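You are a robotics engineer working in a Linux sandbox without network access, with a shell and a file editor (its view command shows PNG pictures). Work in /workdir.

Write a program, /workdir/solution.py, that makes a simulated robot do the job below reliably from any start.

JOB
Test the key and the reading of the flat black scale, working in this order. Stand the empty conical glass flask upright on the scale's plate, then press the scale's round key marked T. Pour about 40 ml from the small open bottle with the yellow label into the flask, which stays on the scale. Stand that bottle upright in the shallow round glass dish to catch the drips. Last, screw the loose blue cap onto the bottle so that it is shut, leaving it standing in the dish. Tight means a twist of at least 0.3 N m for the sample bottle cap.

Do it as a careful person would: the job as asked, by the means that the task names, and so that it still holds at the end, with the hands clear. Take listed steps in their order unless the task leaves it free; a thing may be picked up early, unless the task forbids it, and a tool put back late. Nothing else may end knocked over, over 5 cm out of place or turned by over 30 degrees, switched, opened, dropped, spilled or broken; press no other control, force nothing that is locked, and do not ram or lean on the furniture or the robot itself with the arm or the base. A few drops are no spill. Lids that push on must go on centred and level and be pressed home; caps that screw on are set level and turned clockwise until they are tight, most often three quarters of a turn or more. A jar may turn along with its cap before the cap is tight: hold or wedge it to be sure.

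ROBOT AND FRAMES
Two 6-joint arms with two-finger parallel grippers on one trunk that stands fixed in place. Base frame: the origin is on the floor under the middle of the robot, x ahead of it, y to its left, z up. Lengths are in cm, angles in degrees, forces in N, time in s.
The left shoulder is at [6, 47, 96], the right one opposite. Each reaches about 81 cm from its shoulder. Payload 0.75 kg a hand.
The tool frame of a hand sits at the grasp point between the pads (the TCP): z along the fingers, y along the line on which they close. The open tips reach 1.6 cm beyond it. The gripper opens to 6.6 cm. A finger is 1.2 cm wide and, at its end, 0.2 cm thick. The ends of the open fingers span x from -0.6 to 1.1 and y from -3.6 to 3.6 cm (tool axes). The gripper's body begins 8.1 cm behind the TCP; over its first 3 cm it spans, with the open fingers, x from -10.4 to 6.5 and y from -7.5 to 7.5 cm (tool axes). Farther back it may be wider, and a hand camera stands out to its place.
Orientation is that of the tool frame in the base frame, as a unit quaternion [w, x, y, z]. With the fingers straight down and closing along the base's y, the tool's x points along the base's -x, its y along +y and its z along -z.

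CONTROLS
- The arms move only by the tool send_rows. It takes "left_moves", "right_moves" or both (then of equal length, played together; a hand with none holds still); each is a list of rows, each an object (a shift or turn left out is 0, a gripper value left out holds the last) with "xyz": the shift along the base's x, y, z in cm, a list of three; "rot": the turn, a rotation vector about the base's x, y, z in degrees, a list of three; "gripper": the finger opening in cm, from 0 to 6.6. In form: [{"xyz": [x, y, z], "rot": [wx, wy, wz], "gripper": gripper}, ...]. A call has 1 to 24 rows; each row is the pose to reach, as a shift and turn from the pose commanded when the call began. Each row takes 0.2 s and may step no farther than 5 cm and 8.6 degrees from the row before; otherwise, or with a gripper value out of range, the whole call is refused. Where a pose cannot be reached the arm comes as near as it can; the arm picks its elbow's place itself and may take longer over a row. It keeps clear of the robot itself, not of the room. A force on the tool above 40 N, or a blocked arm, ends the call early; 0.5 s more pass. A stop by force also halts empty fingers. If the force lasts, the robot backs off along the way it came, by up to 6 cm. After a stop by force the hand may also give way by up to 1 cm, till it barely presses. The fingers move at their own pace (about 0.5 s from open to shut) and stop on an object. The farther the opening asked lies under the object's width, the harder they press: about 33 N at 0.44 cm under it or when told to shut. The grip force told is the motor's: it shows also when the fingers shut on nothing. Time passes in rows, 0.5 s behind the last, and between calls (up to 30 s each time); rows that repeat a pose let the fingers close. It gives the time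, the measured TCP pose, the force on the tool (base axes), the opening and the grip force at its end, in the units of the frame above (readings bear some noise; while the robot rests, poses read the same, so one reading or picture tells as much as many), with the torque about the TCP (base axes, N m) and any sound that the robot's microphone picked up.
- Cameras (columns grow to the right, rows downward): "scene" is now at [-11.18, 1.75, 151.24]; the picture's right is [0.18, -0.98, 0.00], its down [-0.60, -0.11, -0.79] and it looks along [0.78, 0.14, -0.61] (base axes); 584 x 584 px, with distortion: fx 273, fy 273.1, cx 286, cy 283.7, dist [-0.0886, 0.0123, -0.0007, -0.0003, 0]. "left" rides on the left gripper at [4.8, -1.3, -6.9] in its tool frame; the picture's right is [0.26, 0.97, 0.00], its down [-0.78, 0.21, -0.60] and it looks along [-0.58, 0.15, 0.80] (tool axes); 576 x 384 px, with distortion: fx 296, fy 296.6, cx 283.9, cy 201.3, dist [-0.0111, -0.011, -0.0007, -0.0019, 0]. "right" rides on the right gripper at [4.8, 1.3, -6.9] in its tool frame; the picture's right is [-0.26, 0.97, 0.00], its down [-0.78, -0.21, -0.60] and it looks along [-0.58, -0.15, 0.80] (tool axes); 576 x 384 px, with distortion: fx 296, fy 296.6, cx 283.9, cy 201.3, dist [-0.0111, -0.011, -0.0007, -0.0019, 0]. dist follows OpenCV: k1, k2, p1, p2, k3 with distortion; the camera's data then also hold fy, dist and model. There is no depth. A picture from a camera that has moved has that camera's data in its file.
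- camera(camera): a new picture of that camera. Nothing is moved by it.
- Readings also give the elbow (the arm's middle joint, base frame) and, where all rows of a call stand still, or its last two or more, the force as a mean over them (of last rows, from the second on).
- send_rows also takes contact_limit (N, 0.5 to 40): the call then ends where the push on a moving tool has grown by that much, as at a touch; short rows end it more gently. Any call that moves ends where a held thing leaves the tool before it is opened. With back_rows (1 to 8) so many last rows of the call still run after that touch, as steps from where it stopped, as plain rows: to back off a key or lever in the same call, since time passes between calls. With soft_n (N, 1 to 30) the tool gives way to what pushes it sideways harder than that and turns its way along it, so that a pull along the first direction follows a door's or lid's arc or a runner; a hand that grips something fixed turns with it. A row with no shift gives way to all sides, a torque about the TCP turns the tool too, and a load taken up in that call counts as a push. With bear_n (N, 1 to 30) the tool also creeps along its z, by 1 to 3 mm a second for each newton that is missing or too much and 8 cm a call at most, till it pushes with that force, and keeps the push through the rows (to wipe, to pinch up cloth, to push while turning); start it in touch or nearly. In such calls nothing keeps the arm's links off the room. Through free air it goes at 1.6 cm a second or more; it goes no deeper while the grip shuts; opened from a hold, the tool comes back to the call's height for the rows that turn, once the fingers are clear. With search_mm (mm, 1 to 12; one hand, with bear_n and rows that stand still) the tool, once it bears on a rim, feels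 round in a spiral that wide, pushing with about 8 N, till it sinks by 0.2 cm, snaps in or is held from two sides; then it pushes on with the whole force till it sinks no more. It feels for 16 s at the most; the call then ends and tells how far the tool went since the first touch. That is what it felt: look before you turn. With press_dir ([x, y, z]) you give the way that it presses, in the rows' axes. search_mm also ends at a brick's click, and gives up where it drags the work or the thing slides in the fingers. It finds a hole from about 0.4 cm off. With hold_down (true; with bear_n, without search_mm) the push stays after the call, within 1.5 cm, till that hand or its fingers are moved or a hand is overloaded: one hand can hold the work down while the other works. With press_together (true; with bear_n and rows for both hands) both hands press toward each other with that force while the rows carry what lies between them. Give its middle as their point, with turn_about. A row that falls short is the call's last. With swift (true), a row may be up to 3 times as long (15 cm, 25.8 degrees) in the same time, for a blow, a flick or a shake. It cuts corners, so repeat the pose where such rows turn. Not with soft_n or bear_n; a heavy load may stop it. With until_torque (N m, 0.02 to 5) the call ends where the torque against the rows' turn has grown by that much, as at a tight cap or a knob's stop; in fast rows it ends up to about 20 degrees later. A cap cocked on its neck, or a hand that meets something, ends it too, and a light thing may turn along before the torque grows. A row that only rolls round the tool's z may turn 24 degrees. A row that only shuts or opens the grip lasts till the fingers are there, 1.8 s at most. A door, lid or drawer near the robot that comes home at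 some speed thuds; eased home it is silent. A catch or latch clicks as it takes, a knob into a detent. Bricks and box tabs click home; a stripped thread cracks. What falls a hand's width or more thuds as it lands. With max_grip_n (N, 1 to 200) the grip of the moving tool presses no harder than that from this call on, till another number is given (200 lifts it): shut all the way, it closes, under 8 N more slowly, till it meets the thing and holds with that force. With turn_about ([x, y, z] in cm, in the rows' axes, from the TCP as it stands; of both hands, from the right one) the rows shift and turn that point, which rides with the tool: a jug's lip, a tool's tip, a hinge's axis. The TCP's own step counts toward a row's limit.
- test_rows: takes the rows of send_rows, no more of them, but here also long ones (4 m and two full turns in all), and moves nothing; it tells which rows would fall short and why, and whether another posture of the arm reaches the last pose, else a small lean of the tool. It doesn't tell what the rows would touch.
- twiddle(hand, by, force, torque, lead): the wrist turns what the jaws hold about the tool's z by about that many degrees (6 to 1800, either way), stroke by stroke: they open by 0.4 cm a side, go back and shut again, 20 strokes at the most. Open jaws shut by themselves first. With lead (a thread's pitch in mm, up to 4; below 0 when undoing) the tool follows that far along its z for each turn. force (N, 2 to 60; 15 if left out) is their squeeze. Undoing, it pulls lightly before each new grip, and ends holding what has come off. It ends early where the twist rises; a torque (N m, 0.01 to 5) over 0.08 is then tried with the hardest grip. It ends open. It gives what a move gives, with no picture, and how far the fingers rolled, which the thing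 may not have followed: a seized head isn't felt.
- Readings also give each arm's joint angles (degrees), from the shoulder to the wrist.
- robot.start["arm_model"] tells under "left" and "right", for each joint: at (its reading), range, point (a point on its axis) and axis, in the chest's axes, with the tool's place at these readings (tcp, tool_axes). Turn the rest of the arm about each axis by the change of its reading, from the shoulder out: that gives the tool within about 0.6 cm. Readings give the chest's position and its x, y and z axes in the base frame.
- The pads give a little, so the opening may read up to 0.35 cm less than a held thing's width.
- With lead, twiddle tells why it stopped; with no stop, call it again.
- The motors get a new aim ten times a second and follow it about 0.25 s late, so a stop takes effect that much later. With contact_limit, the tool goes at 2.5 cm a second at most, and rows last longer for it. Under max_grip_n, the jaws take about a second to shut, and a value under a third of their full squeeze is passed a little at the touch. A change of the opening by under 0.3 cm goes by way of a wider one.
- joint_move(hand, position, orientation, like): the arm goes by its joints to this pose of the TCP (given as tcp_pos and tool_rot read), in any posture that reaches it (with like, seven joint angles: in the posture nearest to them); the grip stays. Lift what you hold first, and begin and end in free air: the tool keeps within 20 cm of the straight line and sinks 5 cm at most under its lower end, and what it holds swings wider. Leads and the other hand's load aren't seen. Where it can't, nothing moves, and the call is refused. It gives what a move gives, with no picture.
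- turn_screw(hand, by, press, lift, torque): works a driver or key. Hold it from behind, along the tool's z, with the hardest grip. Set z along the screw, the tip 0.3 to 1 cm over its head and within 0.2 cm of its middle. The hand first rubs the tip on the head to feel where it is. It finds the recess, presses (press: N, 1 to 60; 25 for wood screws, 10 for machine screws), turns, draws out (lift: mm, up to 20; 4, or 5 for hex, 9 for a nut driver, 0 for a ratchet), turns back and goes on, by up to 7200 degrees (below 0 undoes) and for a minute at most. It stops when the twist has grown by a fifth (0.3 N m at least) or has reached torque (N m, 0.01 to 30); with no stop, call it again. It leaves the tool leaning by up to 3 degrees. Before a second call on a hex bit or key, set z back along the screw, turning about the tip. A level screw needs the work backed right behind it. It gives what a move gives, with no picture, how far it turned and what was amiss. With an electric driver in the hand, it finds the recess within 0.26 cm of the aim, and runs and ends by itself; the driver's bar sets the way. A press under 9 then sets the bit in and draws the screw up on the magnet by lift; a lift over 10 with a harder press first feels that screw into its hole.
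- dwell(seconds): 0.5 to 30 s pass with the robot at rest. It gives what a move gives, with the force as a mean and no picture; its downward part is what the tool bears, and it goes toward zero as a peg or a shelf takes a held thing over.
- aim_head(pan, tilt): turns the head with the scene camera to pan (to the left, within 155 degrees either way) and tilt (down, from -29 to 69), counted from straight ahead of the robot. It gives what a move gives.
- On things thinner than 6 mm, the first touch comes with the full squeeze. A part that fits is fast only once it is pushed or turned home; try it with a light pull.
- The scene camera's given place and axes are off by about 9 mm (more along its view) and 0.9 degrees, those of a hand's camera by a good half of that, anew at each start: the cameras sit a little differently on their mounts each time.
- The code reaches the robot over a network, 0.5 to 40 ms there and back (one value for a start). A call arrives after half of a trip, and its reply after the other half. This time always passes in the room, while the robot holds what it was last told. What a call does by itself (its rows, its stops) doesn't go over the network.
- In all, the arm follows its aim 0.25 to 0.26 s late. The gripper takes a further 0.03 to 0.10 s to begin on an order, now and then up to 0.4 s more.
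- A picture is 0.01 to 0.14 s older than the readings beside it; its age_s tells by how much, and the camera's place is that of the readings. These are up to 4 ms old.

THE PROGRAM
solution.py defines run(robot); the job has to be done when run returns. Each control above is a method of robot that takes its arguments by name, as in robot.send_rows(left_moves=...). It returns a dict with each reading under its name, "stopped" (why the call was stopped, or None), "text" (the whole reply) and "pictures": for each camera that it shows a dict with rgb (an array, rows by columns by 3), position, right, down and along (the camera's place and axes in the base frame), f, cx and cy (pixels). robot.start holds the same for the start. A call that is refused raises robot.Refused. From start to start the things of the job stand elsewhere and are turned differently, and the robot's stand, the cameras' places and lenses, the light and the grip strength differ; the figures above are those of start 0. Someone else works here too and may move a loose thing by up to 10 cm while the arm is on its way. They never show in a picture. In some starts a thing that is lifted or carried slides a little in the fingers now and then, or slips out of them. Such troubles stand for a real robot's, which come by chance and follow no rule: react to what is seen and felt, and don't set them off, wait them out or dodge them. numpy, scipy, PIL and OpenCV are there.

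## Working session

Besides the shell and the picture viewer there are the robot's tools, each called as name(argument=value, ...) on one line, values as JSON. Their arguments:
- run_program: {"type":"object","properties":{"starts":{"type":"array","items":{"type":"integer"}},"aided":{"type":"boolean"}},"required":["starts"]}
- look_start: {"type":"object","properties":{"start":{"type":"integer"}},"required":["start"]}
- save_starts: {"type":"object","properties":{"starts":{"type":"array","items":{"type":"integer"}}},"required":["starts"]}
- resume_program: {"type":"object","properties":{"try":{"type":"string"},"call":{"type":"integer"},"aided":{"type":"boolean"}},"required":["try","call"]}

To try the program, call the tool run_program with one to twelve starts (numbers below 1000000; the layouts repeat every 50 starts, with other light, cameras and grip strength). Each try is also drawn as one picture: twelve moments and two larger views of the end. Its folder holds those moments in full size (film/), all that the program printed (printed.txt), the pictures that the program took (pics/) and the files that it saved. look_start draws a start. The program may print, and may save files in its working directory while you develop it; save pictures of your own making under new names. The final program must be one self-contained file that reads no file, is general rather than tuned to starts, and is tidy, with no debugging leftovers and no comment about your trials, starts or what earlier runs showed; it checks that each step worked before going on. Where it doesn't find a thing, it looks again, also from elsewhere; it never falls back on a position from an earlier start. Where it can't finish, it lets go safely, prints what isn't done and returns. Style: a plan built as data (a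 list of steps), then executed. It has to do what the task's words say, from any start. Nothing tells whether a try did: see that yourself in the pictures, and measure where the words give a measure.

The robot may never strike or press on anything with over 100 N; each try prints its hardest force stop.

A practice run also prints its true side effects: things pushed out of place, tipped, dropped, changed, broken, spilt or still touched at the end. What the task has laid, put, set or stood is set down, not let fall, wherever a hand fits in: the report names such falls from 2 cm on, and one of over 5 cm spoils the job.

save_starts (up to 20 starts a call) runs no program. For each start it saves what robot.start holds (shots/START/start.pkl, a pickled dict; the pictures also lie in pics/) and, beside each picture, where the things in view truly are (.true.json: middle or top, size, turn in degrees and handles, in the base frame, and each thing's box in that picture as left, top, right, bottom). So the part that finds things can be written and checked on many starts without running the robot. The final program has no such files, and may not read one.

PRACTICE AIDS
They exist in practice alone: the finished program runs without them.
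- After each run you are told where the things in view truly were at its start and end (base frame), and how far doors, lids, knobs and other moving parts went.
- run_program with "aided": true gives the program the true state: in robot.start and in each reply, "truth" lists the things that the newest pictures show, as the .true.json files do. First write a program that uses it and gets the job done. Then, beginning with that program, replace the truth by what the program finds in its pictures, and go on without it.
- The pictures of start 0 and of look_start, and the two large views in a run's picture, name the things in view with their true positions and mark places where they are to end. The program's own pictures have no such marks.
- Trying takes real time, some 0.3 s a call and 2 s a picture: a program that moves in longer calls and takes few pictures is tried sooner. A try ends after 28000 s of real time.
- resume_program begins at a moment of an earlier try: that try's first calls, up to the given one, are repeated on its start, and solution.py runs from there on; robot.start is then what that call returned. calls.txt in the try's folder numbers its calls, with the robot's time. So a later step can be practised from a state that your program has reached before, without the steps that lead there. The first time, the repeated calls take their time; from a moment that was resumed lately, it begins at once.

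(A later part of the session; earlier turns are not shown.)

```bash
cd /workdir && ls runs | tail -20 && cat runs/038_start56/notes.txt | tail -80 && cat runs/038_start56/printed.txt | tail -30
```

```text
037_start66
037_start68
037_start70
037_start76
037_start79
037_start80
037_start86
037_start89
038_start0
038_start55
038_start56
038_start66
038_start69
038_start71
038_start74
038_start75
038_start80
038_start85
038_start86
038_start87
178 293s   exact lay_cap/pick/take 1 [-0.01 -0.15 -0.08]
182 296s   held cap err [-0.05 -0.11  0.05] tilt 0.27 0 op 4.99 rel [-3.7 26.1 -0.1]
182 296s   fit cap 1.00 [-0. -0.  0.]
184 300s   held cap err [ 0.07 -0.03  0.09] tilt 4.48 5 op 4.99 rel [-11.3   5.4  12.9]
184 300s   loc lay_cap/find/locate_near bottle [-12.55 -30.96   0.4 ] 0.57 err [ 0.15  0.14 -0.02]
186 303s   held cap err [ 0.11 -0.09  0.1 ] tilt 0.22 0 op 4.99 rel [0.3 0.3 7.6]
186 303s   fit cap 1.00 [-0. -0. -1.]
187 303s   held cap err [ 0.11 -0.09  0.1 ] tilt 0.79 0 op 4.99 rel [0.3 0.3 7.6]
187 303s   loc lay_cap/confirm/locate_near bottle [-12.47 -31.04   0.4 ] 0.33 err [ 0.23  0.06 -0.02]
189 310s   exact lay_cap 2 [0.02 0.11 0.07]
192 314s   exact lay_cap 3 [ 0.03  0.05 -0.03]
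197 324s down [0.2 0.2 0.2] [-0.1  0.4  0.9]
202 330s   loc lay_cap/find/locate_near capped bottle [-12.59 -30.84   0.4 ] 0.54 err [0.11 0.06 0.  ]
202 330s STEP bring_near
203 332s room left [12.  20.   4.8] 2.26
203 332s spot [0. 0. 0.]
203 332s STEP tighten
208 340s   loc tighten/take/find/locate_near capped bottle [-12.59 -31.14   0.4 ] 0.59 err [ 0.11 -0.24  0.  ]
208 340s room left [12.  20.   4.8] 2.20
210 343s   loc tighten/take/confirm/locate_near capped bottle [-12.47 -31.26   0.4 ] 0.49 err [ 0.23 -0.36  0.  ]
210 343s   loc tighten/take/locate_near capped bottle [-12.55 -31.18   0.4 ] 0.59 err [ 0.15 -0.28  0.  ]
219 361s   exact tighten/take 6 [-0.03 -0.06  0.07]
224 366s   loc tighten/take/find/locate_near capped bottle [-12.43 -30.72   0.4 ] 0.53 err [ 0.27  0.08 -0.2 ]
224 366s room right [ 90.   -51.36   9.45] 0.74
226 370s   loc tighten/take/confirm/locate_near capped bottle [-12.39 -30.76   0.4 ] 0.42 err [ 0.31  0.14 -0.5 ]
226 370s   loc tighten/take/locate_near capped bottle [-12.39 -30.76   0.4 ] 0.52 err [ 0.31  0.14 -0.5 ]
229 374s   exact tighten/take 2 [ 0.03  0.06 -0.1 ]
236 385s   twists [0.08 0.09 0.07 0.08 0.06]
244 402s   twists [0.09 0.1  0.09 0.04 0.11]
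252 419s   twists [0.08 0.06 0.08 0.04 0.09]
260 436s   twists [0.08 0.09 0.06 0.09 0.06]
272 458s   twists [0.27 0.47 0.49 0.35 0.3  0.33 0.36 0.12 0.09]
272 458s   moved sample bottle [-1.7 -0.6 -0.2] 29
272 458s   moved sample bottle cap [-2.5  0.5 -0.7] 29
279 475s   twists [0.03 0.05 0.04 0.04]
279 475s   moved sample bottle cap [-0.8  0.6 -1.2] 56
286 491s   twists [0.05 0.06 0.03 0.05]
293 507s   twists [0.07 0.02 0.03 0.04]
300 523s   twists [0.08 0.08 0.05 0.06]
307 539s   twists [0.07 0.03 0.01 0.01]
310 547s TROUBLE the cap does not run down its thread
310 547s STEP tighten
314 552s   moved sample bottle [-0.3  1.2 -1.6] 75
314 552s   moved sample bottle cap [-0.6  1.6 -2.7] 75
324 574s   loc tighten/take/find/locate_near capped bottle [-18.63 -21.72   0.  ] 0.25 err [-2.73  3.88  3.7 ]
326 575s   loc tighten/take/find/locate_near capped bottle [-17.87 -20.94   0.  ] 0.24 err [-1.97  4.66  3.7 ]
328 579s   loc tighten/take/find/guesses/spot capped bottle [-10.8    8.62   0.  ] 0.09 err [ 5.1  34.22  3.7 ]
330 581s   loc tighten/take/find/guesses/spot capped bottle [-7.92 39.3   0.  ] 0.06 err [ 7.98 64.9   3.7 ]
332 583s   loc tighten/take/find/guesses/spot capped bottle [-11.    11.54   0.  ] 0.09 err [ 4.9  37.14  3.7 ]
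332 583s TROUBLE the capped bottle is not to be seen
332 583s STEP tighten
337 591s   loc tighten/take/find/locate_near capped bottle [-18.73 -21.64   0.  ] 0.25 err [-2.83  3.96  3.7 ]
339 593s   loc tighten/take/find/locate_near capped bottle [-18.93 -21.9    0.  ] 0.25 err [-3.03  3.7   3.7 ]
341 597s   loc tighten/take/find/guesses/spot capped bottle [-10.88   8.62   0.  ] 0.08 err [ 5.02 34.22  3.7 ]
343 599s   loc tighten/take/find/guesses/spot capped bottle [-4.12 16.24  0.  ] 0.07 err [11.78 41.84  3.7 ]
345 600s   loc tighten/take/find/guesses/spot capped bottle [-11.04  11.54   0.  ] 0.09 err [ 4.86 37.14  3.7 ]
345 600s TROUBLE the capped bottle is not to be seen
345 600s STEP tighten
350 609s   loc tighten/take/find/locate_near capped bottle [-17.63 -20.92   0.  ] 0.24 err [-1.73  4.68  3.7 ]
352 610s   loc tighten/take/find/locate_near capped bottle [-18.83 -21.72   0.  ] 0.25 err [-2.93  3.88  3.7 ]
354 614s   loc tighten/take/find/guesses/spot capped bottle [-10.8    8.62   0.  ] 0.08 err [ 5.1  34.22  3.7 ]
356 616s   loc tighten/take/find/guesses/spot capped bottle [-4.12 16.34  0.  ] 0.07 err [11.78 41.94  3.7 ]
358 618s   loc tighten/take/find/guesses/spot capped bottle [-11.    11.62   0.  ] 0.08 err [ 4.9  37.22  3.7 ]
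358 618s TROUBLE the capped bottle is not to be seen
358 618s STEP tighten
363 627s   loc tighten/take/find/locate_near capped bottle [-18.73 -21.76   0.  ] 0.25 err [-2.83  3.84  3.7 ]
365 628s   loc tighten/take/find/locate_near capped bottle [-17.85 -21.14   0.  ] 0.25 err [-1.95  4.46  3.7 ]
367 632s   loc tighten/take/find/guesses/spot capped bottle [-10.8    8.58   0.  ] 0.08 err [ 5.1  34.18  3.7 ]
369 634s   loc tighten/take/find/guesses/spot capped bottle [-4.12 16.26  0.  ] 0.07 err [11.78 41.86  3.7 ]
371 636s   loc tighten/take/find/guesses/spot capped bottle [-11.   11.5   0. ] 0.09 err [ 4.9 37.1  3.7]
371 636s TROUBLE the capped bottle is not to be seen
371 636s STEP tighten
376 644s   loc tighten/take/find/locate_near capped bottle [-18.73 -21.76   0.  ] 0.25 err [-2.83  3.84  3.7 ]
378 646s   loc tighten/take/find/locate_near capped bottle [-17.85 -21.1    0.  ] 0.25 err [-1.95  4.5   3.7 ]
380 650s   loc tighten/take/find/guesses/spot capped bottle [-10.8   8.7   0. ] 0.08 err [ 5.1 34.3  3.7]
382 651s   loc tighten/take/find/guesses/spot capped bottle [-4.08 16.38  0.  ] 0.06 err [11.82 41.98  3.7 ]
384 653s   loc tighten/take/find/guesses/spot capped bottle [-11.    11.62   0.  ] 0.08 err [ 4.9  37.22  3.7 ]
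384 653s TROUBLE the capped bottle is not to be seen
384 653s STEP recover
384 653s STEP clear_hands
The scale shows 40 g.
Could not screw the cap tight: the cap does not run down its thread.
Could not screw the cap tight: the capped bottle is not to be seen.
Could not screw the cap tight: the capped bottle is not to be seen.
Could not screw the cap tight: the capped bottle is not to be seen.
Could not screw the cap tight: the capped bottle is not to be seen.
Could not screw the cap tight: the capped bottle is not to be seen.
Not done: screw the cap tight; push the dish back to its place; look the work over; move the hands clear.
```

```bash
cd /workdir && wc -l src/* && cat src/g_steps.py
```

```text
   19 src/a_head.py
  112 src/b_geom.py
  164 src/c_view.py
   36 src/c_view_display.py
  115 src/d_things.py
  329 src/e_arm.py
  246 src/f_skills.py
  337 src/g_steps.py
   50 src/h_plan.py
 1408 total

# ---------------------------------------------------------------- steps

# The hand's height, pitch, yaw and roll for the right arm's pictures of the scale.
SCALE_VIEWS = [(21, 85, 0, 0), (21, 75, 0, 80), (21, 75, 0, -80), (22, 55, 0, -60), (25, 25, -24, -160), (21, 58, 0, 0)]


def find_scale(bench):
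    for pan in (None, 0, 15, -15):
        if pan is not None:
            bench.link.call("aim_head", pan=pan, tilt=45)
        frame = find_bench(bench.link.view("scene"))
        if frame:
            bench.arms = {hand: Arm(bench.link, hand, *frame) for hand in ("right", "left")}
            return
    raise Trouble("the scale is not to be seen")


def calibrate(bench, hand):
    """Learn from pictures of its fingers and of the scale how an arm truly stands."""
    arm = bench.arms[hand]
    arm.model, arm.sightings = arm.nominal, {}
    shots = []
    for height, pitch, yaw, roll in SCALE_VIEWS:
        arm.move(arm.viewpoint(np.array([-5, 0, SCALE_TOP]), height, pitch, -arm.side * yaw, -arm.side * roll))
        shots.append((arm.joints(), bench.link.view(hand)))
    fingers = copy(shots[0][1])
    fingers.grey = np.sort([view.grey for _, view in shots], 0)[-2:].mean(0)
    fingers.place, fingers.axes = arm.mount
    shifts = span(1.4, 0.2)
    arm.learn(None, fingers, align(fingers, finger_edges(float(arm.read("opening"))),
                                   lattice(shifts, shifts, shifts, [0], [0], [0]), np.repeat([0.5, 0.4], 3)))
    for rough in (True, False):
        for index, (q, view) in enumerate(shots):
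            view = arm.placed(view, *arm.pose(q))
            shifts = span(rough * (4 if len(arm.sightings) > 1 else 7), 0.5)
            guesses = lattice(shifts, shifts, [0], [0], [0], span(6 * rough, 3))
            leeway = np.repeat([2.0, 4.0] if rough else [0.4, 0.8], 3)
            arm.learn(q, view, align(view, scale_edges(view.place), guesses, leeway))
    note("sightings", len(arm.sightings), arm.model - arm.nominal)
    if len(arm.sightings) < 5:
        raise Trouble(f"the {hand} camera does not show the scale clearly")


def survey(bench, hand, *shapes):
    arm = bench.arms[hand]
    views = list(bench.sweep(arm))
    for shape in shapes:
        foot = bench.spot(arm, shape, views)
        if foot is None:
            bench.find(arm, shape)
        else:
            bench.feet[shape] = foot
    bench.park(arm)


def stand_flask(bench):
    """Stand the flask on the plate, a little toward the right arm if that one has far to reach."""
    left, right = bench.left, bench.right
    spot = PAN - np.clip(norm(level(PAN - right.model[:3])) - 68, 0, 3.6) * right.outward(PAN)
    bench.pick(left, FLASK, spot + 2.7 * UP)
    bench.set_down(left, spot, 2.7)
    bench.find(left, FLASK)
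    if norm(bench.feet[FLASK] - spot) > 1.5:
        raise Trouble("the flask does not stand on the plate")


def watch(bench, pitch=70):
    """The left hand's picture of the display and the flask."""
    q = bench.left.viewpoint(DISPLAY, 20, pitch)
    if effort(bench.left.joints(), q) > 0.5:
        bench.go(bench.left, q)
    return bench.left.look()


def weigh(bench):
    """The scale's reading once it has settled."""
    for pitch in (70, 80, 60):
        readings = [read_display(watch(bench, pitch))]
        while len(readings) < 12 and readings.count(None) < 4:
            bench.link.call("dwell", seconds=1)
            readings.append(read_display(bench.left.look()))
            if readings[-1] is not None and readings[-1] == readings[-2]:
                return readings[-1]
    raise Trouble("the display is not legible")


def press_key(bench):
    """Press with the shut fingers of the right hand, or of the left one if the bottle is in its way."""
    arm = bench.left if norm(level(bench.feet[BOTTLE] - KEY)) < 16 else bench.right
    watch(bench)
    arm.grip(0)

    def over_key(pitch, yaw, roll, heights=(7, 3, -0.3)):
        return [arm.posture(KEY + height * UP, pitch, yaw, roll, TIP) for height in heights]

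    lean = bench.roomiest(arm, over_key, product((65, 55, 45, 35), (0, 20, -20), (0, 45, -45, 90, -90)), ["key"])
    high, low, *pressing = over_key(*lean, (7, 1, *np.arange(0, -2.5, -0.4)))
    bench.go(arm, high)
    arm.move(low, exact=True)
    clicked = any("click" in arm.glide(q, 0.5).get("heard", "") for q in pressing)
    arm.move(high)
    arm.move(arm.raised(high, TRAVEL_HEIGHT))
    arm.grip(OPEN)
    if not clicked or weigh(bench) != 0:
        raise Trouble("the key did not set the scale to zero")


DOSE, DASH = 40, 20  # grams in all, and in one dash at most
SPLASH, GRAMS_PER_DEGREE = 5, 2.2  # what a dash gives at the tilt of the one before, and for each degree more
REST_TILT, DRY_TILT, LAST_TILT = 64, 73.3, 98  # between dashes, where the flow begins, of the last dash


def lip_of(foot, axis):
    return foot + BOTTLE.height * axis + 1.85 * unit(axis * axis[2] - UP)


def pouring(arm, mouth, tilt, start, joints):
    """The posture that tilts the bottle with its lip over the mouth and the fingers off the flask.

    Only the given joints change.
    """
    def misfit(angles):
        q = start.copy()
        q[joints] = angles
        foot, axis = arm.load_pose(q)
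        aim = mouth + np.interp(tilt, [60, 70, 81], [2.0, 1.5, 1.2]) * UP - 0.2 * unit(level(axis))
        gap = FLASK.gaps(mouth - FLASK.height * UP, arm.body(q, loaded=False)).min()
        return np.r_[lip_of(foot, axis) - aim, tilt_of(axis) - tilt, 0.3 * (chain(q)[1] - chain(start)[1])[:, 2],
                     np.minimum(0, [gap - 0.9, q[2] - 40, q[4] - 17]) * [2, 0.03, 0.1]]

    q = start.copy()
    q[joints] = least_squares(misfit, start[joints]).x
    return q


def poise(arm, mouth):
    """Bring the bottle's lip over the mouth, just short of pouring. Gives whether the grip is still good."""
    for _ in range(3):
        midway = pouring(arm, mouth, DRY_TILT + 4, arm.joints(), [0, 3, 4, 5])
        goal = pouring(arm, mouth, REST_TILT, midway, [3, 4, 5])
        aim = lip_of(*arm.load_pose(goal))
        arm.move(goal, 0.3)
        if not arm.follow_load():
            return False
        if norm(level(lip_of(*arm.load_pose()) - aim)) < 0.2:
            break
    return True


def dash(arm, mouth, tilt):
    """Tip the bottle briskly and take it back at once: a slow trickle would run down its neck."""
    rest = arm.joints()
    peak = pouring(arm, mouth, tilt, rest, [3, 4, 5])
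    arm.play(np.r_[np.linspace(rest, peak, min(round((tilt - REST_TILT) / 2), 16) + 1)[1:],
                   np.linspace(peak, rest, 5)[1:]])


def pour(bench):
    """Pour dash by dash till the scale shows the dose."""
    right = bench.right
    grams = weigh(bench)
    if grams >= DOSE - 3:
        return
    bench.find(right, FLASK)
    bench.pick(right, BOTTLE)
    mouth = bench.feet[FLASK] + FLASK.height * UP
    right.move(right.raised(right.joints(), 18), 0.6)
    bench.check_grip(right)
    aside = pouring(right, mouth, DRY_TILT, right.posture(mouth, 14, -22, -80, easy=True), list(range(6)))
    aside += [-3.5, 0, 0, 0, 0, 23]
    right.move(aside, 0.6, exact=True)
    bench.check_grip(right)
    bench.confirm(FLASK, watch(bench))
    try:
        while grams < DOSE - 3 and DRY_TILT + bench.extra_tilt < LAST_TILT and poise(right, mouth):
            bench.confirm(FLASK, watch(bench))
            wanted = min(DOSE, grams + DASH)
            bench.extra_tilt += (wanted - grams - SPLASH) / GRAMS_PER_DEGREE
            note("tip", DRY_TILT + bench.extra_tilt, right.joints())
            dash(right, mouth, DRY_TILT + bench.extra_tilt)
            grams = weigh(bench)
            if abs(grams - wanted) > 6:  # the hand may be touching the flask
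                right.move(aside, 0.6)
                grams = weigh(bench)
    finally:
        right.move(aside, 0.6)
    print(f"The scale shows {grams} g.")
    if grams < DOSE - 3:
        raise Trouble("the flask has got too little")


def check_in_dish(bench, bottle):
    view = bench.find(bench.right, bottle)
    dish, score = bench.locate_near(DISH, [view], bench.feet[bottle], 1.5)
    if score < 0.25 or norm(level(dish - bench.feet[bottle])) > 1.4:
        raise Trouble("the bottle does not stand in the dish")
    bench.feet[DISH] = dish


def stand_bottle(bench):
    right = bench.right
    bench.pick(right, BOTTLE)
    bench.find(right, DISH)
    bench.set_down(right, bench.feet[DISH] + DISH_FLOOR * UP, 2.7, leeway=0.7)
    check_in_dish(bench, BOTTLE)
    bench.dish_home = bench.feet[DISH]


# The cap's way onto the neck: its lean, and how far its near edge is beyond the neck's and above the rim.
HOOKING = [(18, -0.5, 0.9), (18, -0.5, -0.7), (14, 0.3, -0.7), (0, 0.1, -0.8)]


def hooking(arm, foot, yaw):
    near_edge = arm.held.foot + 2.3 * np.cross(arm.held.axis, [0, 1, 0])
    ahead = np.cross(arm.pose(arm.upright(foot + CAP_SEAT * UP, yaw))[1][:, 1], UP)
    return [arm.posture(foot + (beyond - 2.3) * ahead + (BOTTLE.height + above) * UP,
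                        arm.held.pitch - lean, yaw, offset=near_edge) for lean, beyond, above in HOOKING]


def lay_cap(bench):
    """Hook the leaning cap over the near side of the neck, which centres it, and let it down level."""
    right = bench.right
    bench.park(bench.left)
    bench.pick(right, CAP, bench.feet[BOTTLE] + (CAP_SEAT + 5) * UP)
    bench.find(right, BOTTLE)
    foot = bench.feet[BOTTLE]
    yaw = bench.hover(right, foot + CAP_SEAT * UP, 3.5, lambda yaw: hooking(right, foot, yaw))
    bench.check_grip(right)
    bench.confirm(BOTTLE, right.look())
    for index, q in enumerate(hooking(right, foot, yaw)):
        right.move(q, 0.3, exact=index < 2)
    bench.feel_down(right, foot[2] + CAP_SEAT)
    bench.release(right)
    del bench.feet[CAP]
    bench.feet[CAPPED] = bench.feet.pop(BOTTLE)
    bench.find(right, CAPPED)


STEADYING = [(12, yaw, 4.8) for yaw in (20, -20, 26, -26, 34)]


def shared_spot(bench):
    """The nearest place for the bottle where the left hand can hold it and the right one turn its cap."""
    left, right = bench.left, bench.right
    foot = bench.feet[CAPPED]
    spots = foot + lattice(span(24, 1), span(24, 1), [0])
    ways = np.linspace(foot, spots, 10)[1:, :, :2]
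    spots = spots[(spots[:, 0] >= min(foot[0], TABLE_FRONT + 4))
                  & (norm(np.maximum(abs(ways) - SCALE_HALF, 0)) > DISH.radius + 1).all(0)]
    strain = sum(np.maximum(norm(level(spots - arm.model[:3])) - reach, 0) ** 2
                 for arm, reach in ((left, 74.5), (right, 50)))
    for spot in spots[np.argsort(norm(spots - foot) + 2 * strain)][:60]:
        with suppress(Trouble):
            bench.roomiest(left, lambda *o: bench.approach(left, spot, *o)[-1:], STEADYING, bench.stack(foot))
            return spot
    raise Trouble("there is no place for the dish that both hands reach")


def slide(bench, bottle, spot):
    """Push the dish along the table by the bottle, which is kept lightly pressed to its floor."""
    right = bench.right
    if norm(level(spot - bench.feet[bottle])) < 1.2:
        return
    right.held = bench.take(right, bottle, product((40, 48, 54), YAWS[BOTTLE], (3.6,)), [at_height(spot, DISH_FLOOR)])
    yaw = right.yaw()
    start = right.load_pose()[0] - 0.6 * UP
    end = at_height(spot, start[2])
    try:
        for foot in *np.linspace(start, end + 0.8 * unit(end - start), int(norm(end - start) / 4) + 2)[1:], end:
            right.move(right.upright(foot, yaw), 0.4)
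    finally:
        bench.feet[DISH] = level(right.load_pose()[0])
        bench.release(right)
    check_in_dish(bench, bottle)


def bring_near(bench):
    bench.park(bench.right)
    spot = shared_spot(bench)
    note("spot", spot - bench.feet[CAPPED])
    slide(bench, CAPPED, spot)


def put_back(bench):
    check_in_dish(bench, SHUT)
    slide(bench, SHUT, bench.dish_home)


STROKE = 80
# Twists in N m as the wrist reads them; up to 0.1 of that is its own friction.
TIGHT, FIRM, TWIST_PER_DEGREE = 0.46, 0.55, 0.025


def turn_cap(arm, end):
    """Roll the hand clockwise to a joint angle, in smaller steps as the twist grows. Gives the twist."""
    twist = 0.0
    tw = []
    while twist < FIRM and arm.joints()[5] < end - 2:
        q = arm.joints()
        q[5] = min(q[5] + np.clip((FIRM - twist) / TWIST_PER_DEGREE, 3, 20), end)
        arm.move(q)
        twist = -arm.torques()[5]
        tw.append(twist)
    note("  twists", np.array(tw))
    return twist


def tighten(bench):
    """The left hand holds the bottle, the right one turns the cap with its free side toward the left."""
    left, right = bench.left, bench.right
    bench.park(right)
    bench.take(left, CAPPED, STEADYING)
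    facing = heading(left.pose()[1][:, 2]) - heading(right.outward(bench.feet[CAPPED]))
    bench.take(right, CAPPED, [(90, facing + STROKE / 2, CAP_SEAT + 1.8)])
    start = right.joints()
    for _ in range(10):
        twist = turn_cap(right, start[5] + STROKE)
        bench.cap_turn += right.joints()[5] - start[5]
        if twist >= TIGHT:
            break
        right.grip(6.2)
        right.move(start, 1.5)
        right.grip(0)
    if twist < TIGHT or bench.cap_turn < 150:
        raise Trouble("the cap does not run down its thread")
    print(f"The cap is tight after {bench.cap_turn:.0f} degrees; the wrist reads {twist:.2f} N m.")
    for arm in (right, left):
        bench.release(arm)
        bench.park(arm)
    bench.feet[SHUT] = bench.feet.pop(CAPPED)


def look_over(bench):
    bench.park(bench.right)
    bench.confirm(FLASK, watch(bench))
    print(f"The flask stands on the scale, which shows {weigh(bench)} g.")
```

```bash
cd /workdir && cat src/a_head.py src/b_geom.py src/e_arm.py
```

```text
"""Weigh about 40 ml of a sample into a flask, stand the bottle in its dish and cap it.

Lengths are in cm and angles in degrees. Places are given in the bench frame: its origin lies on
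the table under the middle of the scale, x points from the display to the scale's back, z is up.
Each arm learns where it stands in that frame from its own camera's pictures of the scale.
"""
from contextlib import suppress
from copy import copy
from dataclasses import dataclass
from itertools import product

import cv2
import numpy as np
from scipy.ndimage import gaussian_filter1d, map_coordinates
from scipy.optimize import least_squares
from scipy.spatial.distance import cdist
from scipy.spatial.transform import Rotation

def note(*a,**k): pass

# ---------------------------------------------------------------- geometry

UP = np.array([0.0, 0.0, 1.0])


class Trouble(Exception):
    """A step did not work out this time."""


def rotation(vector):
    return Rotation.from_rotvec(np.array(vector, float), degrees=True).as_matrix()


def rotation_vector(matrix):
    return Rotation.from_matrix(matrix).as_rotvec(degrees=True)


def about_x(angle):
    return rotation([angle, 0, 0])


def about_y(angle):
    return rotation([0, angle, 0])


def about_z(angle):
    return rotation([0, 0, angle])


def norm(vectors):
    return np.linalg.norm(vectors, axis=-1)


def unit(vectors):
    return vectors / (norm(vectors)[..., None] + 1e-9)


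def level(vectors):
    return vectors * np.array([1.0, 1.0, 0.0])


def at_height(point, height):
    return level(point) + height * UP


def heading(vector):
    return np.degrees(np.arctan2(vector[1], vector[0]))


def tilt_of(axis):
    return np.degrees(np.arccos(np.clip(axis[2], -1, 1)))


def span(half, step):
    return np.arange(-half, half + step / 2, step)


def lattice(*axes):
    """All combinations of the given values, one to a row."""
    return np.stack(np.meshgrid(*axes, indexing="ij"), -1).reshape(-1, len(axes)).astype(float)


UPPER_ARM = np.array([5.955, 0.0, 30.0])
FOREARM = 30.0
WRIST_TO_TCP = 19.98
JOINT_RANGE = np.array([[-170, -100, 25, -165, 7, -168], [170, 68, 172, 165, 120, 168]])


def chain(q):
    """The tool's place and axes, and each joint's place and axis, counted from the shoulder."""
    waist = about_z(q[0])
    upper = waist @ about_y(q[1])
    lower = upper @ about_y(q[2] - 90) @ about_x(q[3])
    tool = lower @ about_y(q[4] + 90) @ about_z(q[5])
    elbow = upper @ UPPER_ARM
    wrist = elbow + FOREARM * lower[:, 0]
    pivots = np.array([np.zeros(3), np.zeros(3), elbow, wrist, wrist, wrist])
    axes = np.array([UP, waist[:, 1], waist[:, 1], lower[:, 0], lower[:, 1], tool[:, 2]])
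    return wrist + WRIST_TO_TCP * tool[:, 2], tool, pivots, axes


def tool_axes(azimuth, pitch, roll=0.0):
    """Fingers toward the azimuth, pitched down from level, then rolled about themselves."""
    return about_z(azimuth) @ about_y(pitch + 90) @ about_z(roll)


def inverse(tcp, tool):
    """Joint angles for a tool pose counted from the shoulder, or None if it is out of reach."""
    wrist = tcp - WRIST_TO_TCP * tool[:, 2]
    upper, set_back = norm(UPPER_ARM), np.degrees(np.arctan2(UPPER_ARM[0], UPPER_ARM[2]))
    cosine = (wrist @ wrist - upper**2 - FOREARM**2) / (2 * upper * FOREARM)
    if abs(cosine) > 1:
        return None
    bend = np.arccos(cosine)
    lift = np.degrees(np.arctan2(FOREARM * np.sin(bend), upper + FOREARM * cosine))
    arm = heading(wrist), tilt_of(unit(wrist)) - lift - set_back, np.degrees(bend) + set_back
    rest = (about_z(arm[0]) @ about_y(arm[1] + arm[2] - 90)).T @ tool
    twist = np.degrees(np.arctan2(rest[1, 2], -rest[2, 2]))
    rest = about_x(-twist) @ rest
    pitch, roll = np.arctan2(-rest[2, 2], rest[0, 2]), np.arctan2(rest[1, 0], rest[1, 1])
    q = np.array([*arm, twist, np.degrees(pitch), np.degrees(roll)])
    return q if (JOINT_RANGE[0] <= q).all() and (q <= JOINT_RANGE[1]).all() else None


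def ease(q):
    """How far a posture is from being awkward: 0 if it is, 2 or more if it is an easy one.

    The wrist is kept bent: when it is nearly straight, the hand strays from where it is read.
    """
    far = norm(level(chain(q)[2][3]))
    return min(far / 6, (q[2] - 38) / 8, (q[4] - 13) / 3.5, *(JOINT_RANGE[1] - abs(q))[3:] / [10, 3, 5])

# ---------------------------------------------------------------- arms

OPEN, EMPTY = 6.6, 2.0  # the widest opening, and the one under which the fingers hold nothing
PAD = np.array([0.2, 0.0, 0.6])  # the middle between the pads, in the tool frame
TIP = np.array([0.3, 0.0, 1.6])
SLIDE_COST = (0.02, 0.15, 0.008)  # likeness that a slide along a held thing, across it or a pivot has to gain
SOFTNESS = np.array([0.25, 0.39, 0.21, 0.8, 0.8, 1.5])  # degrees that a joint trails per N m
# How far off an arm's figures may be: shoulder's place, joint readings, camera's place and turn.
MODEL_LEEWAY = np.repeat([3, 0.15, 2, 0.5, 2.5, 0.5, 0.4], [2, 1, 1, 2, 3, 3, 3])
STRETCHED = 56  # the elbow's reading below which the arm is near full stretch
POSE_SCATTER = np.repeat([0.07, 0.15], 3)
SIGHT_LINE = unit(np.array([-0.38, -0.13, 0.92]))  # passes between the right hand's open fingers
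SIDE_SIGHT = unit(np.array([-0.11, -0.55, 0.82]))  # passes beside what the right hand holds
HAND_BODY = np.concatenate([
    lattice([-2.7, 0, 2.7], span(7.5, 1.5), [-8.1, -10.5]),  # rail
    lattice([4.7, 6.5], span(3, 1.5), [-8.1, -9.5]),  # camera
    lattice(span(2.2, 2.2), span(2, 2), [-1.2, 1.2]) @ about_y(-25) + [-9, 0, -11.8],  # box opposite the camera
    lattice([-3.5, 0, 3.5], [-3, 0, 3], [-12, -15, -18, -21, -23]),  # motor and wrist
])


class Load:
    """A held thing, with its foot and axis in the tool frame and its picture from when it was gripped."""

    def __init__(self, shape, foot, axis, view):
        self.shape, self.foot, self.axis = shape, foot, axis
        self.as_gripped = foot, axis, view

    @property
    def pitch(self):
        """The hand's pitch at which the thing is upright."""
        return np.degrees(np.arctan2(-self.axis[2], -self.axis[0]))

    def follow(self, view):
        """See in a new picture how it lies by now. Gives how far it has slid and pivoted."""
        foot, axis, first = self.as_gripped
        points, best = self.shape.face(foot, axis, first.place), np.zeros(3)
        points = points[sample(first.free, first.pixels(points), 0) > 0]
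        for blur, marks, moves in ((2.5, points[::2], lattice(span(2.7, 0.15), [0], span(30, 3))),
                                   (1.2, points, lattice(span(0.25, 0.05), span(0.4, 0.1), span(4, 1)))):
            before = sample(line_field(first, self.shape.blue, blur), first.pixels(marks))
            moves = moves + best
            turns = rotation(np.outer(moves[:, 2], [0, 1, 0]))
            axes = turns @ axis
            shifts = PAD - turns @ PAD + moves[:, :1] * axes + moves[:, 1:2] * np.cross(axes, [0, 1, 0])
            pixels = view.pixels(marks @ turns.transpose(0, 2, 1) + shifts[:, None])
            now = sample(line_field(view, self.shape.blue, blur) * view.free, pixels, 0)
            likeness = (now @ before.conj()).real / (abs(before) ** 2).sum()
            index = np.argmax(likeness - abs(moves) @ SLIDE_COST)
            best = moves[index]
        self.foot, self.axis = turns[index] @ foot + shifts[index], axes[index]
        note("  fit", self.shape.name, float(likeness[index]), best)
        return norm(best[:2]), abs(best[2])


class Link:
    """The robot together with its latest readings."""

    def __init__(self, robot):
        self.robot = robot
        self.readings = robot.start

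    def call(self, control, **arguments):
        try:
            reply = getattr(self.robot, control)(**arguments)
        except self.robot.Refused as refusal:
            raise Trouble(f"{control} was refused: {refusal}") from refusal
        if "clock" in reply:
            self.readings = reply
        return reply

    def view(self, camera):
        return View(self.call("camera", camera=camera)["pictures"][camera])


class Arm:
    """One arm with its camera, in the bench frame. A posture is six joint angles as they are read."""

    def __init__(self, link, hand, origin, yaw):
        self.link, self.hand = link, hand
        self.side = 1 if hand == "left" else -1
        self.held = None
        self.drag = np.ones(6)
        tcp, tool = self.read_pose()
        view = View(link.robot.start["pictures"][hand])
        self.mount = (view.place - tcp) @ tool, tool.T @ view.axes
        shoulder = link.robot.start["arm_model"][hand]["point"][1]
        self.shoulder = np.add(shoulder, link.readings["chest position"])
        self.nominal = np.r_[(self.shoulder - origin) @ about_z(yaw), -yaw, np.zeros(11)]
        self.model = self.nominal.copy()
        self.sightings = {}

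    def read(self, name):
        return np.array(self.link.readings[f"{self.hand}_{name}"])

    def read_pose(self):
        return self.read("tcp_pos"), Rotation.from_quat(np.roll(self.read("tool_rot"), -1)).as_matrix()

    def joints(self):
        """The present posture, sharpened by the finer reading of the TCP."""
        signs = [-1, 1, 1, -1, 1, -1] if self.hand == "left" else 1
        q = np.delete(self.read("joint angles"), 2) * signs
        tcp, _, pivots, axes = chain(q)
        miss = self.read("tcp_pos") - self.shoulder - tcp
        return q + np.degrees(miss @ np.linalg.pinv(np.cross(axes, tcp - pivots), 0.08))

    def pose(self, q=None, model=None):
        model = self.model if model is None else model
        tcp, tool = chain((self.joints() if q is None else q) + model[3:9])[:2]
        return model[:3] + tcp, tool

    def camera_on(self, tcp, tool, model):
        return tcp + tool @ (self.mount[0] + model[9:12]), tool @ rotation(model[12:]) @ self.mount[1]

    def yaw(self):
        """How far the fingers point out of the arm's plane."""
        return heading(self.pose()[1][:, 2]) - self.joints()[0] - self.model[3]

    def outward(self, point):
        return unit(level(point - self.model[:3]))

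    def solve(self, tcp, tool):
        q = inverse(tcp - self.model[:3], tool)
        if q is None:
            raise Trouble(f"a place is out of the {self.hand} arm's reach")
        return q - self.model[3:9]

    def drawn_in(self, tcp, tool):
        """The posture for a pose, moved toward the shoulder or away from it till it is an easy one."""
        wrist = tcp - WRIST_TO_TCP * tool[:, 2] - self.model[:3]
        far = norm(level(wrist))
        easy = np.clip(far, 10, np.sqrt(max(54**2 - wrist[2] ** 2, 10**2)))
        return self.solve(tcp + (easy - far) * unit(level(wrist)), tool)

    def posture(self, point, pitch, yaw=0.0, roll=0.0, offset=(0, 0, 0), easy=False):
        """The posture that brings the tool's offset to the point; yaw counts from the arm's plane."""
        aside = tool_axes(yaw, pitch, roll)[1] @ (offset + WRIST_TO_TCP * UP)
        way = level(point - self.model[:3])
        azimuth = heading(way) - np.degrees(np.arcsin(np.clip(aside / norm(way), -1, 1)))
        tool = tool_axes(azimuth + yaw, pitch, roll)
        return (self.drawn_in if easy else self.solve)(point - tool @ offset, tool)

    def shifted(self, q, back=0.0, up=0.0):
        """The posture with the hand drawn back along its fingers and lifted."""
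        tcp, tool = self.pose(q)
        return self.solve(tcp - back * tool[:, 2] + up * UP, tool)

    @staticmethod
    def sunk(q, depth):
        """The posture with the hand lowered by the shoulder alone, which keeps it best on its line."""
        return q + [0, np.degrees(depth / norm(level(chain(q)[0]))), 0, 0, 0, 0]

    def way_out(self, q):
        """Postures that take the open fingers off a thing: upward if they point down, else backward."""
        return [self.sunk(q, -3.5)] if self.pose(q)[1][2, 2] < -0.82 else [self.shifted(q, 4), self.shifted(q, 8)]

    def raised(self, q, height):
        """The posture with the hand lifted to a height; by the shoulder alone if the wrist would straighten."""
        tcp, tool = self.pose(q)
        rise = max(height - tcp[2], 0)
        with suppress(Trouble):
            lifted = self.drawn_in(tcp + rise * UP, tool)
            if lifted[4] > 13:
                return lifted
        return self.sunk(q, -rise)

    def upright(self, foot, yaw=0.0):
        """The posture in which the held thing stands upright at that place."""
        return self.posture(foot, self.held.pitch, yaw, 0, self.held.foot)

    def holds(self, shape):
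        return self.held is not None and self.held.shape is shape

    def load_pose(self, q=None):
        tcp, tool = self.pose(q)
        return tcp + tool @ self.held.foot, tool @ self.held.axis

    def friction(self, q):
        """The middle and the half width of the band of motor torques within which each joint sticks."""
        tcp, _, pivots, axes = chain(q)
        far = norm(level(pivots[3]))
        weight = np.cross(axes, tcp - pivots) @ UP * (-self.held.shape.weight / 100 if self.held else 0)
        return (weight + [0, 0.0225 * far - 0.15, 0.2, 0, 0, 0],
                self.drag * [0.3, 1.0 + 0.042 * far, 2, 0.09, 0.37, 0.07])

    def torques(self):
        _, _, pivots, axes = chain(self.joints())
        at_rest = f"{self.hand}_mean force" in self.link.readings and not self.link.readings["stopped"]
        force = self.read("mean force" if at_rest else "wrist_force")
        return np.r_[np.cross(axes[:3], pivots[3] - pivots[:3]) @ force / 100, axes[3:] @ self.read("torque")]

    @staticmethod
    def aim(q, torques):
        """The command under which the soft joints stand at q while the motors read these torques."""
        sag = norm(level(chain(q)[0])) * np.array([0, 0.016, 0.008, 0, 0, 0])
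        return q - sag - SOFTNESS * torques

    def send(self, rows):
        return self.link.call("send_rows", **{f"{self.hand}_moves": rows})

    def play(self, postures):
        """One call that takes the joints through postures, one to a row, leading each joint by its friction."""
        last = self.joints()
        moving = abs(postures - last).max(0) > 0.06
        aims = [self.aim(last, self.torques())]
        for q in postures:
            drive, last = np.sign(q - last) * moving, q
            if postures[-1, 2] < STRETCHED:
                drive[1:3] += 0.5 * drive[2:0:-1] * (drive[1:3] == 0)
            middle, half = self.friction(q)
            aim = self.aim(q, middle - drive * half)
            aims += list(np.linspace(aims[-1], aim, int(effort(aims[-1], aim) / 2) + 2)[1:])
        poses = [chain(aim)[:2] for aim in (aims + aims[-1:] * 2)[:25]]
        return self.send([{"xyz": (tcp - poses[0][0]).tolist(), "rot": rotation_vector(tool @ poses[0][1].T).tolist()}
                          for tcp, tool in poses[1:]])

    def glide(self, goal, speed=1.0):
        """One call that eases the joints to a posture."""
        start = self.joints()
        phases = np.linspace(0, np.pi, min(int(effort(start, goal) / speed + 2.6), 20))[1:]
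        return self.play(start + np.outer(0.5 - 0.5 * np.cos(phases), goal - start))

    def move(self, goal, speed=1.0, exact=False):
        """Go to a posture; if exact, take out what friction has left over."""
        start = self.joints()
        stages = list(np.linspace(0, 1, int(effort(start, goal) / speed / 17) + 2)[1:])
        stages += [(bend - start[2]) / (goal[2] - start[2]) for bend in range(STRETCHED + 2, 30, -7)
                   if min(start[2], goal[2]) + 2 < bend < max(start[2], goal[2]) - 1]
        for share in sorted(stages):
            self.advance(start + share * (goal - start), speed)
        for trim in range(7 * exact):
            here, there = chain(self.joints())[0], chain(goal)[0]
            turns = np.array([heading(there) - heading(here), tilt_of(unit(there)) - tilt_of(unit(here))])
            turns *= np.radians(abs(turns)) * norm(here) > [0.1 + 0.02 * trim, 0.13 + 0.06 * trim]
            if trim < 2 and abs(norm(there) - norm(here)) > 0.15:
                self.advance(goal, speed)
            elif turns.any():
                self.advance(self.joints() + np.pad(turns, (0, 4)), speed)

    def advance(self, goal, speed):
        """Near full stretch, shoulder and elbow take turns: their joint friction would read as a collision."""
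        way = goal - self.joints()
        in_turns = min(goal[2], goal[2] - way[2]) < STRETCHED and way[1] * way[2] < -0.004
        speed = min(speed, 0.55) if in_turns else speed
        for resting in 1 + np.argsort(-way[1:3]) if in_turns else [None]:
            stop = self.glide(np.where(np.arange(6) == resting, self.joints(), goal), speed)["stopped"]
            if stop:
                raise Trouble(f"the {self.hand} arm {stop}")
        shortfall = (goal - self.joints()) * np.sign(way) / (SOFTNESS * self.friction(goal)[1])
        self.drag = np.clip(self.drag + 0.3 * shortfall.clip(-0.3, 0.3) * (abs(way) > 0.15), 0.5, 1.6)

    def grip(self, opening):
        self.send([{"gripper": opening}, {}, {}])
        return float(self.read("opening"))

    def fingers(self):
        return [on_finger(FINGER_HULL, side, float(self.read("opening"))) for side in (1, -1)]

    def load(self):
        return [self.held.shape.hull(self.held.foot, self.held.axis)] if self.held else []

    def body(self, q=None, loaded=True):
        """Points on the hand and on what it holds."""
        tcp, tool = self.pose(q)
        fingers = [np.linspace(corners[0], corners, 6).reshape(-1, 3) for corners in self.fingers()]
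        return tcp + np.concatenate([HAND_BODY, *fingers, *(self.load() if loaded else ())]) @ tool.T

    def placed(self, view, tcp, tool, load=()):
        """The hand's view with its camera on a tool pose, and the fingers and the load masked."""
        view = copy(view)
        view.place, view.axes = self.camera_on(tcp, tool, self.model)
        view.free = np.ones_like(view.free)
        for part in (*self.fingers(), *load):
            view.hide(tcp + part @ tool.T)
        return view

    def look(self):
        return self.placed(self.link.view(self.hand), *self.pose(), self.load())

    def look_at_load(self):
        """The hand's view in the tool frame."""
        return self.placed(self.link.view(self.hand), np.zeros(3), np.eye(3))

    def follow_load(self):
        """Allow for a slide of the held thing in the fingers. Gives whether the grip is still a good one."""
        held = self.held
        if self.read("opening") < EMPTY:
            raise Trouble(f"the {held.shape.name} has slipped out")
        if held.shape is FLASK:  # it hangs by its neck and is carried high enough for any slide
            return True
        if held.shape is BOTTLE and self.read("opening") < 4.7:  # the fingers have closed on its neck
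            held.foot = PAD - (BOTTLE.height - 0.6) * held.axis
            return False
        slide, pivot = held.follow(self.look_at_load())
        return slide + pivot / 10 < (0.9 if held.shape is CAP else 1.2)

    def viewpoint(self, target, height, pitch, yaw=0.0, roll=0.0):
        """A posture with the TCP at that height from which the target shows between the fingers."""
        sight = (SIDE_SIGHT if self.held else SIGHT_LINE) * [1, -self.side, 1]
        rise = tool_axes(0, pitch, roll)[2]
        distance = (target[2] - height - rise @ self.mount[0]) / (rise @ sight)
        return self.posture(target, pitch, yaw, roll, self.mount[0] + distance * sight, easy=True)

    def learn(self, q, view, covariance):
        """Refit the arm's model with one more sighting: of the scale from q, or of the fingers."""
        if covariance is None:
            return
        scatter = POSE_SCATTER * ([0.4, 0.4, 0.4, 1, 1, 1] if q is None else 1)
        weight = np.linalg.inv(np.linalg.cholesky(covariance + np.diag(scatter**2)))
        self.sightings[str(q)] = q, view.place, view.axes, weight

        def misfit(model):
            gaps = [(model - self.nominal) / MODEL_LEEWAY]
            for q, seen_place, seen_axes, weight in self.sightings.values():
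                hand = (np.zeros(3), np.eye(3)) if q is None else self.pose(q, model)
                place, axes = self.camera_on(*hand, model)
                gaps.append(weight @ np.r_[place - seen_place, rotation_vector(axes @ seen_axes.T)])
            return np.concatenate(gaps)

        self.model = least_squares(misfit, self.model, loss="soft_l1", f_scale=2, ftol=1e-4).x


def effort(start, goal):
    """How many rows a move between two postures takes at the usual pace."""
    (tcp0, tool0), (tcp1, tool1) = chain(start)[:2], chain(goal)[:2]
    turn = max(norm(rotation_vector(tool1 @ tool0.T)), *abs(goal - start) * [1, 1, 1, 0.7, 1, 0.7])
    return max(norm(tcp1 - tcp0) / 2.2, turn / 4)
```

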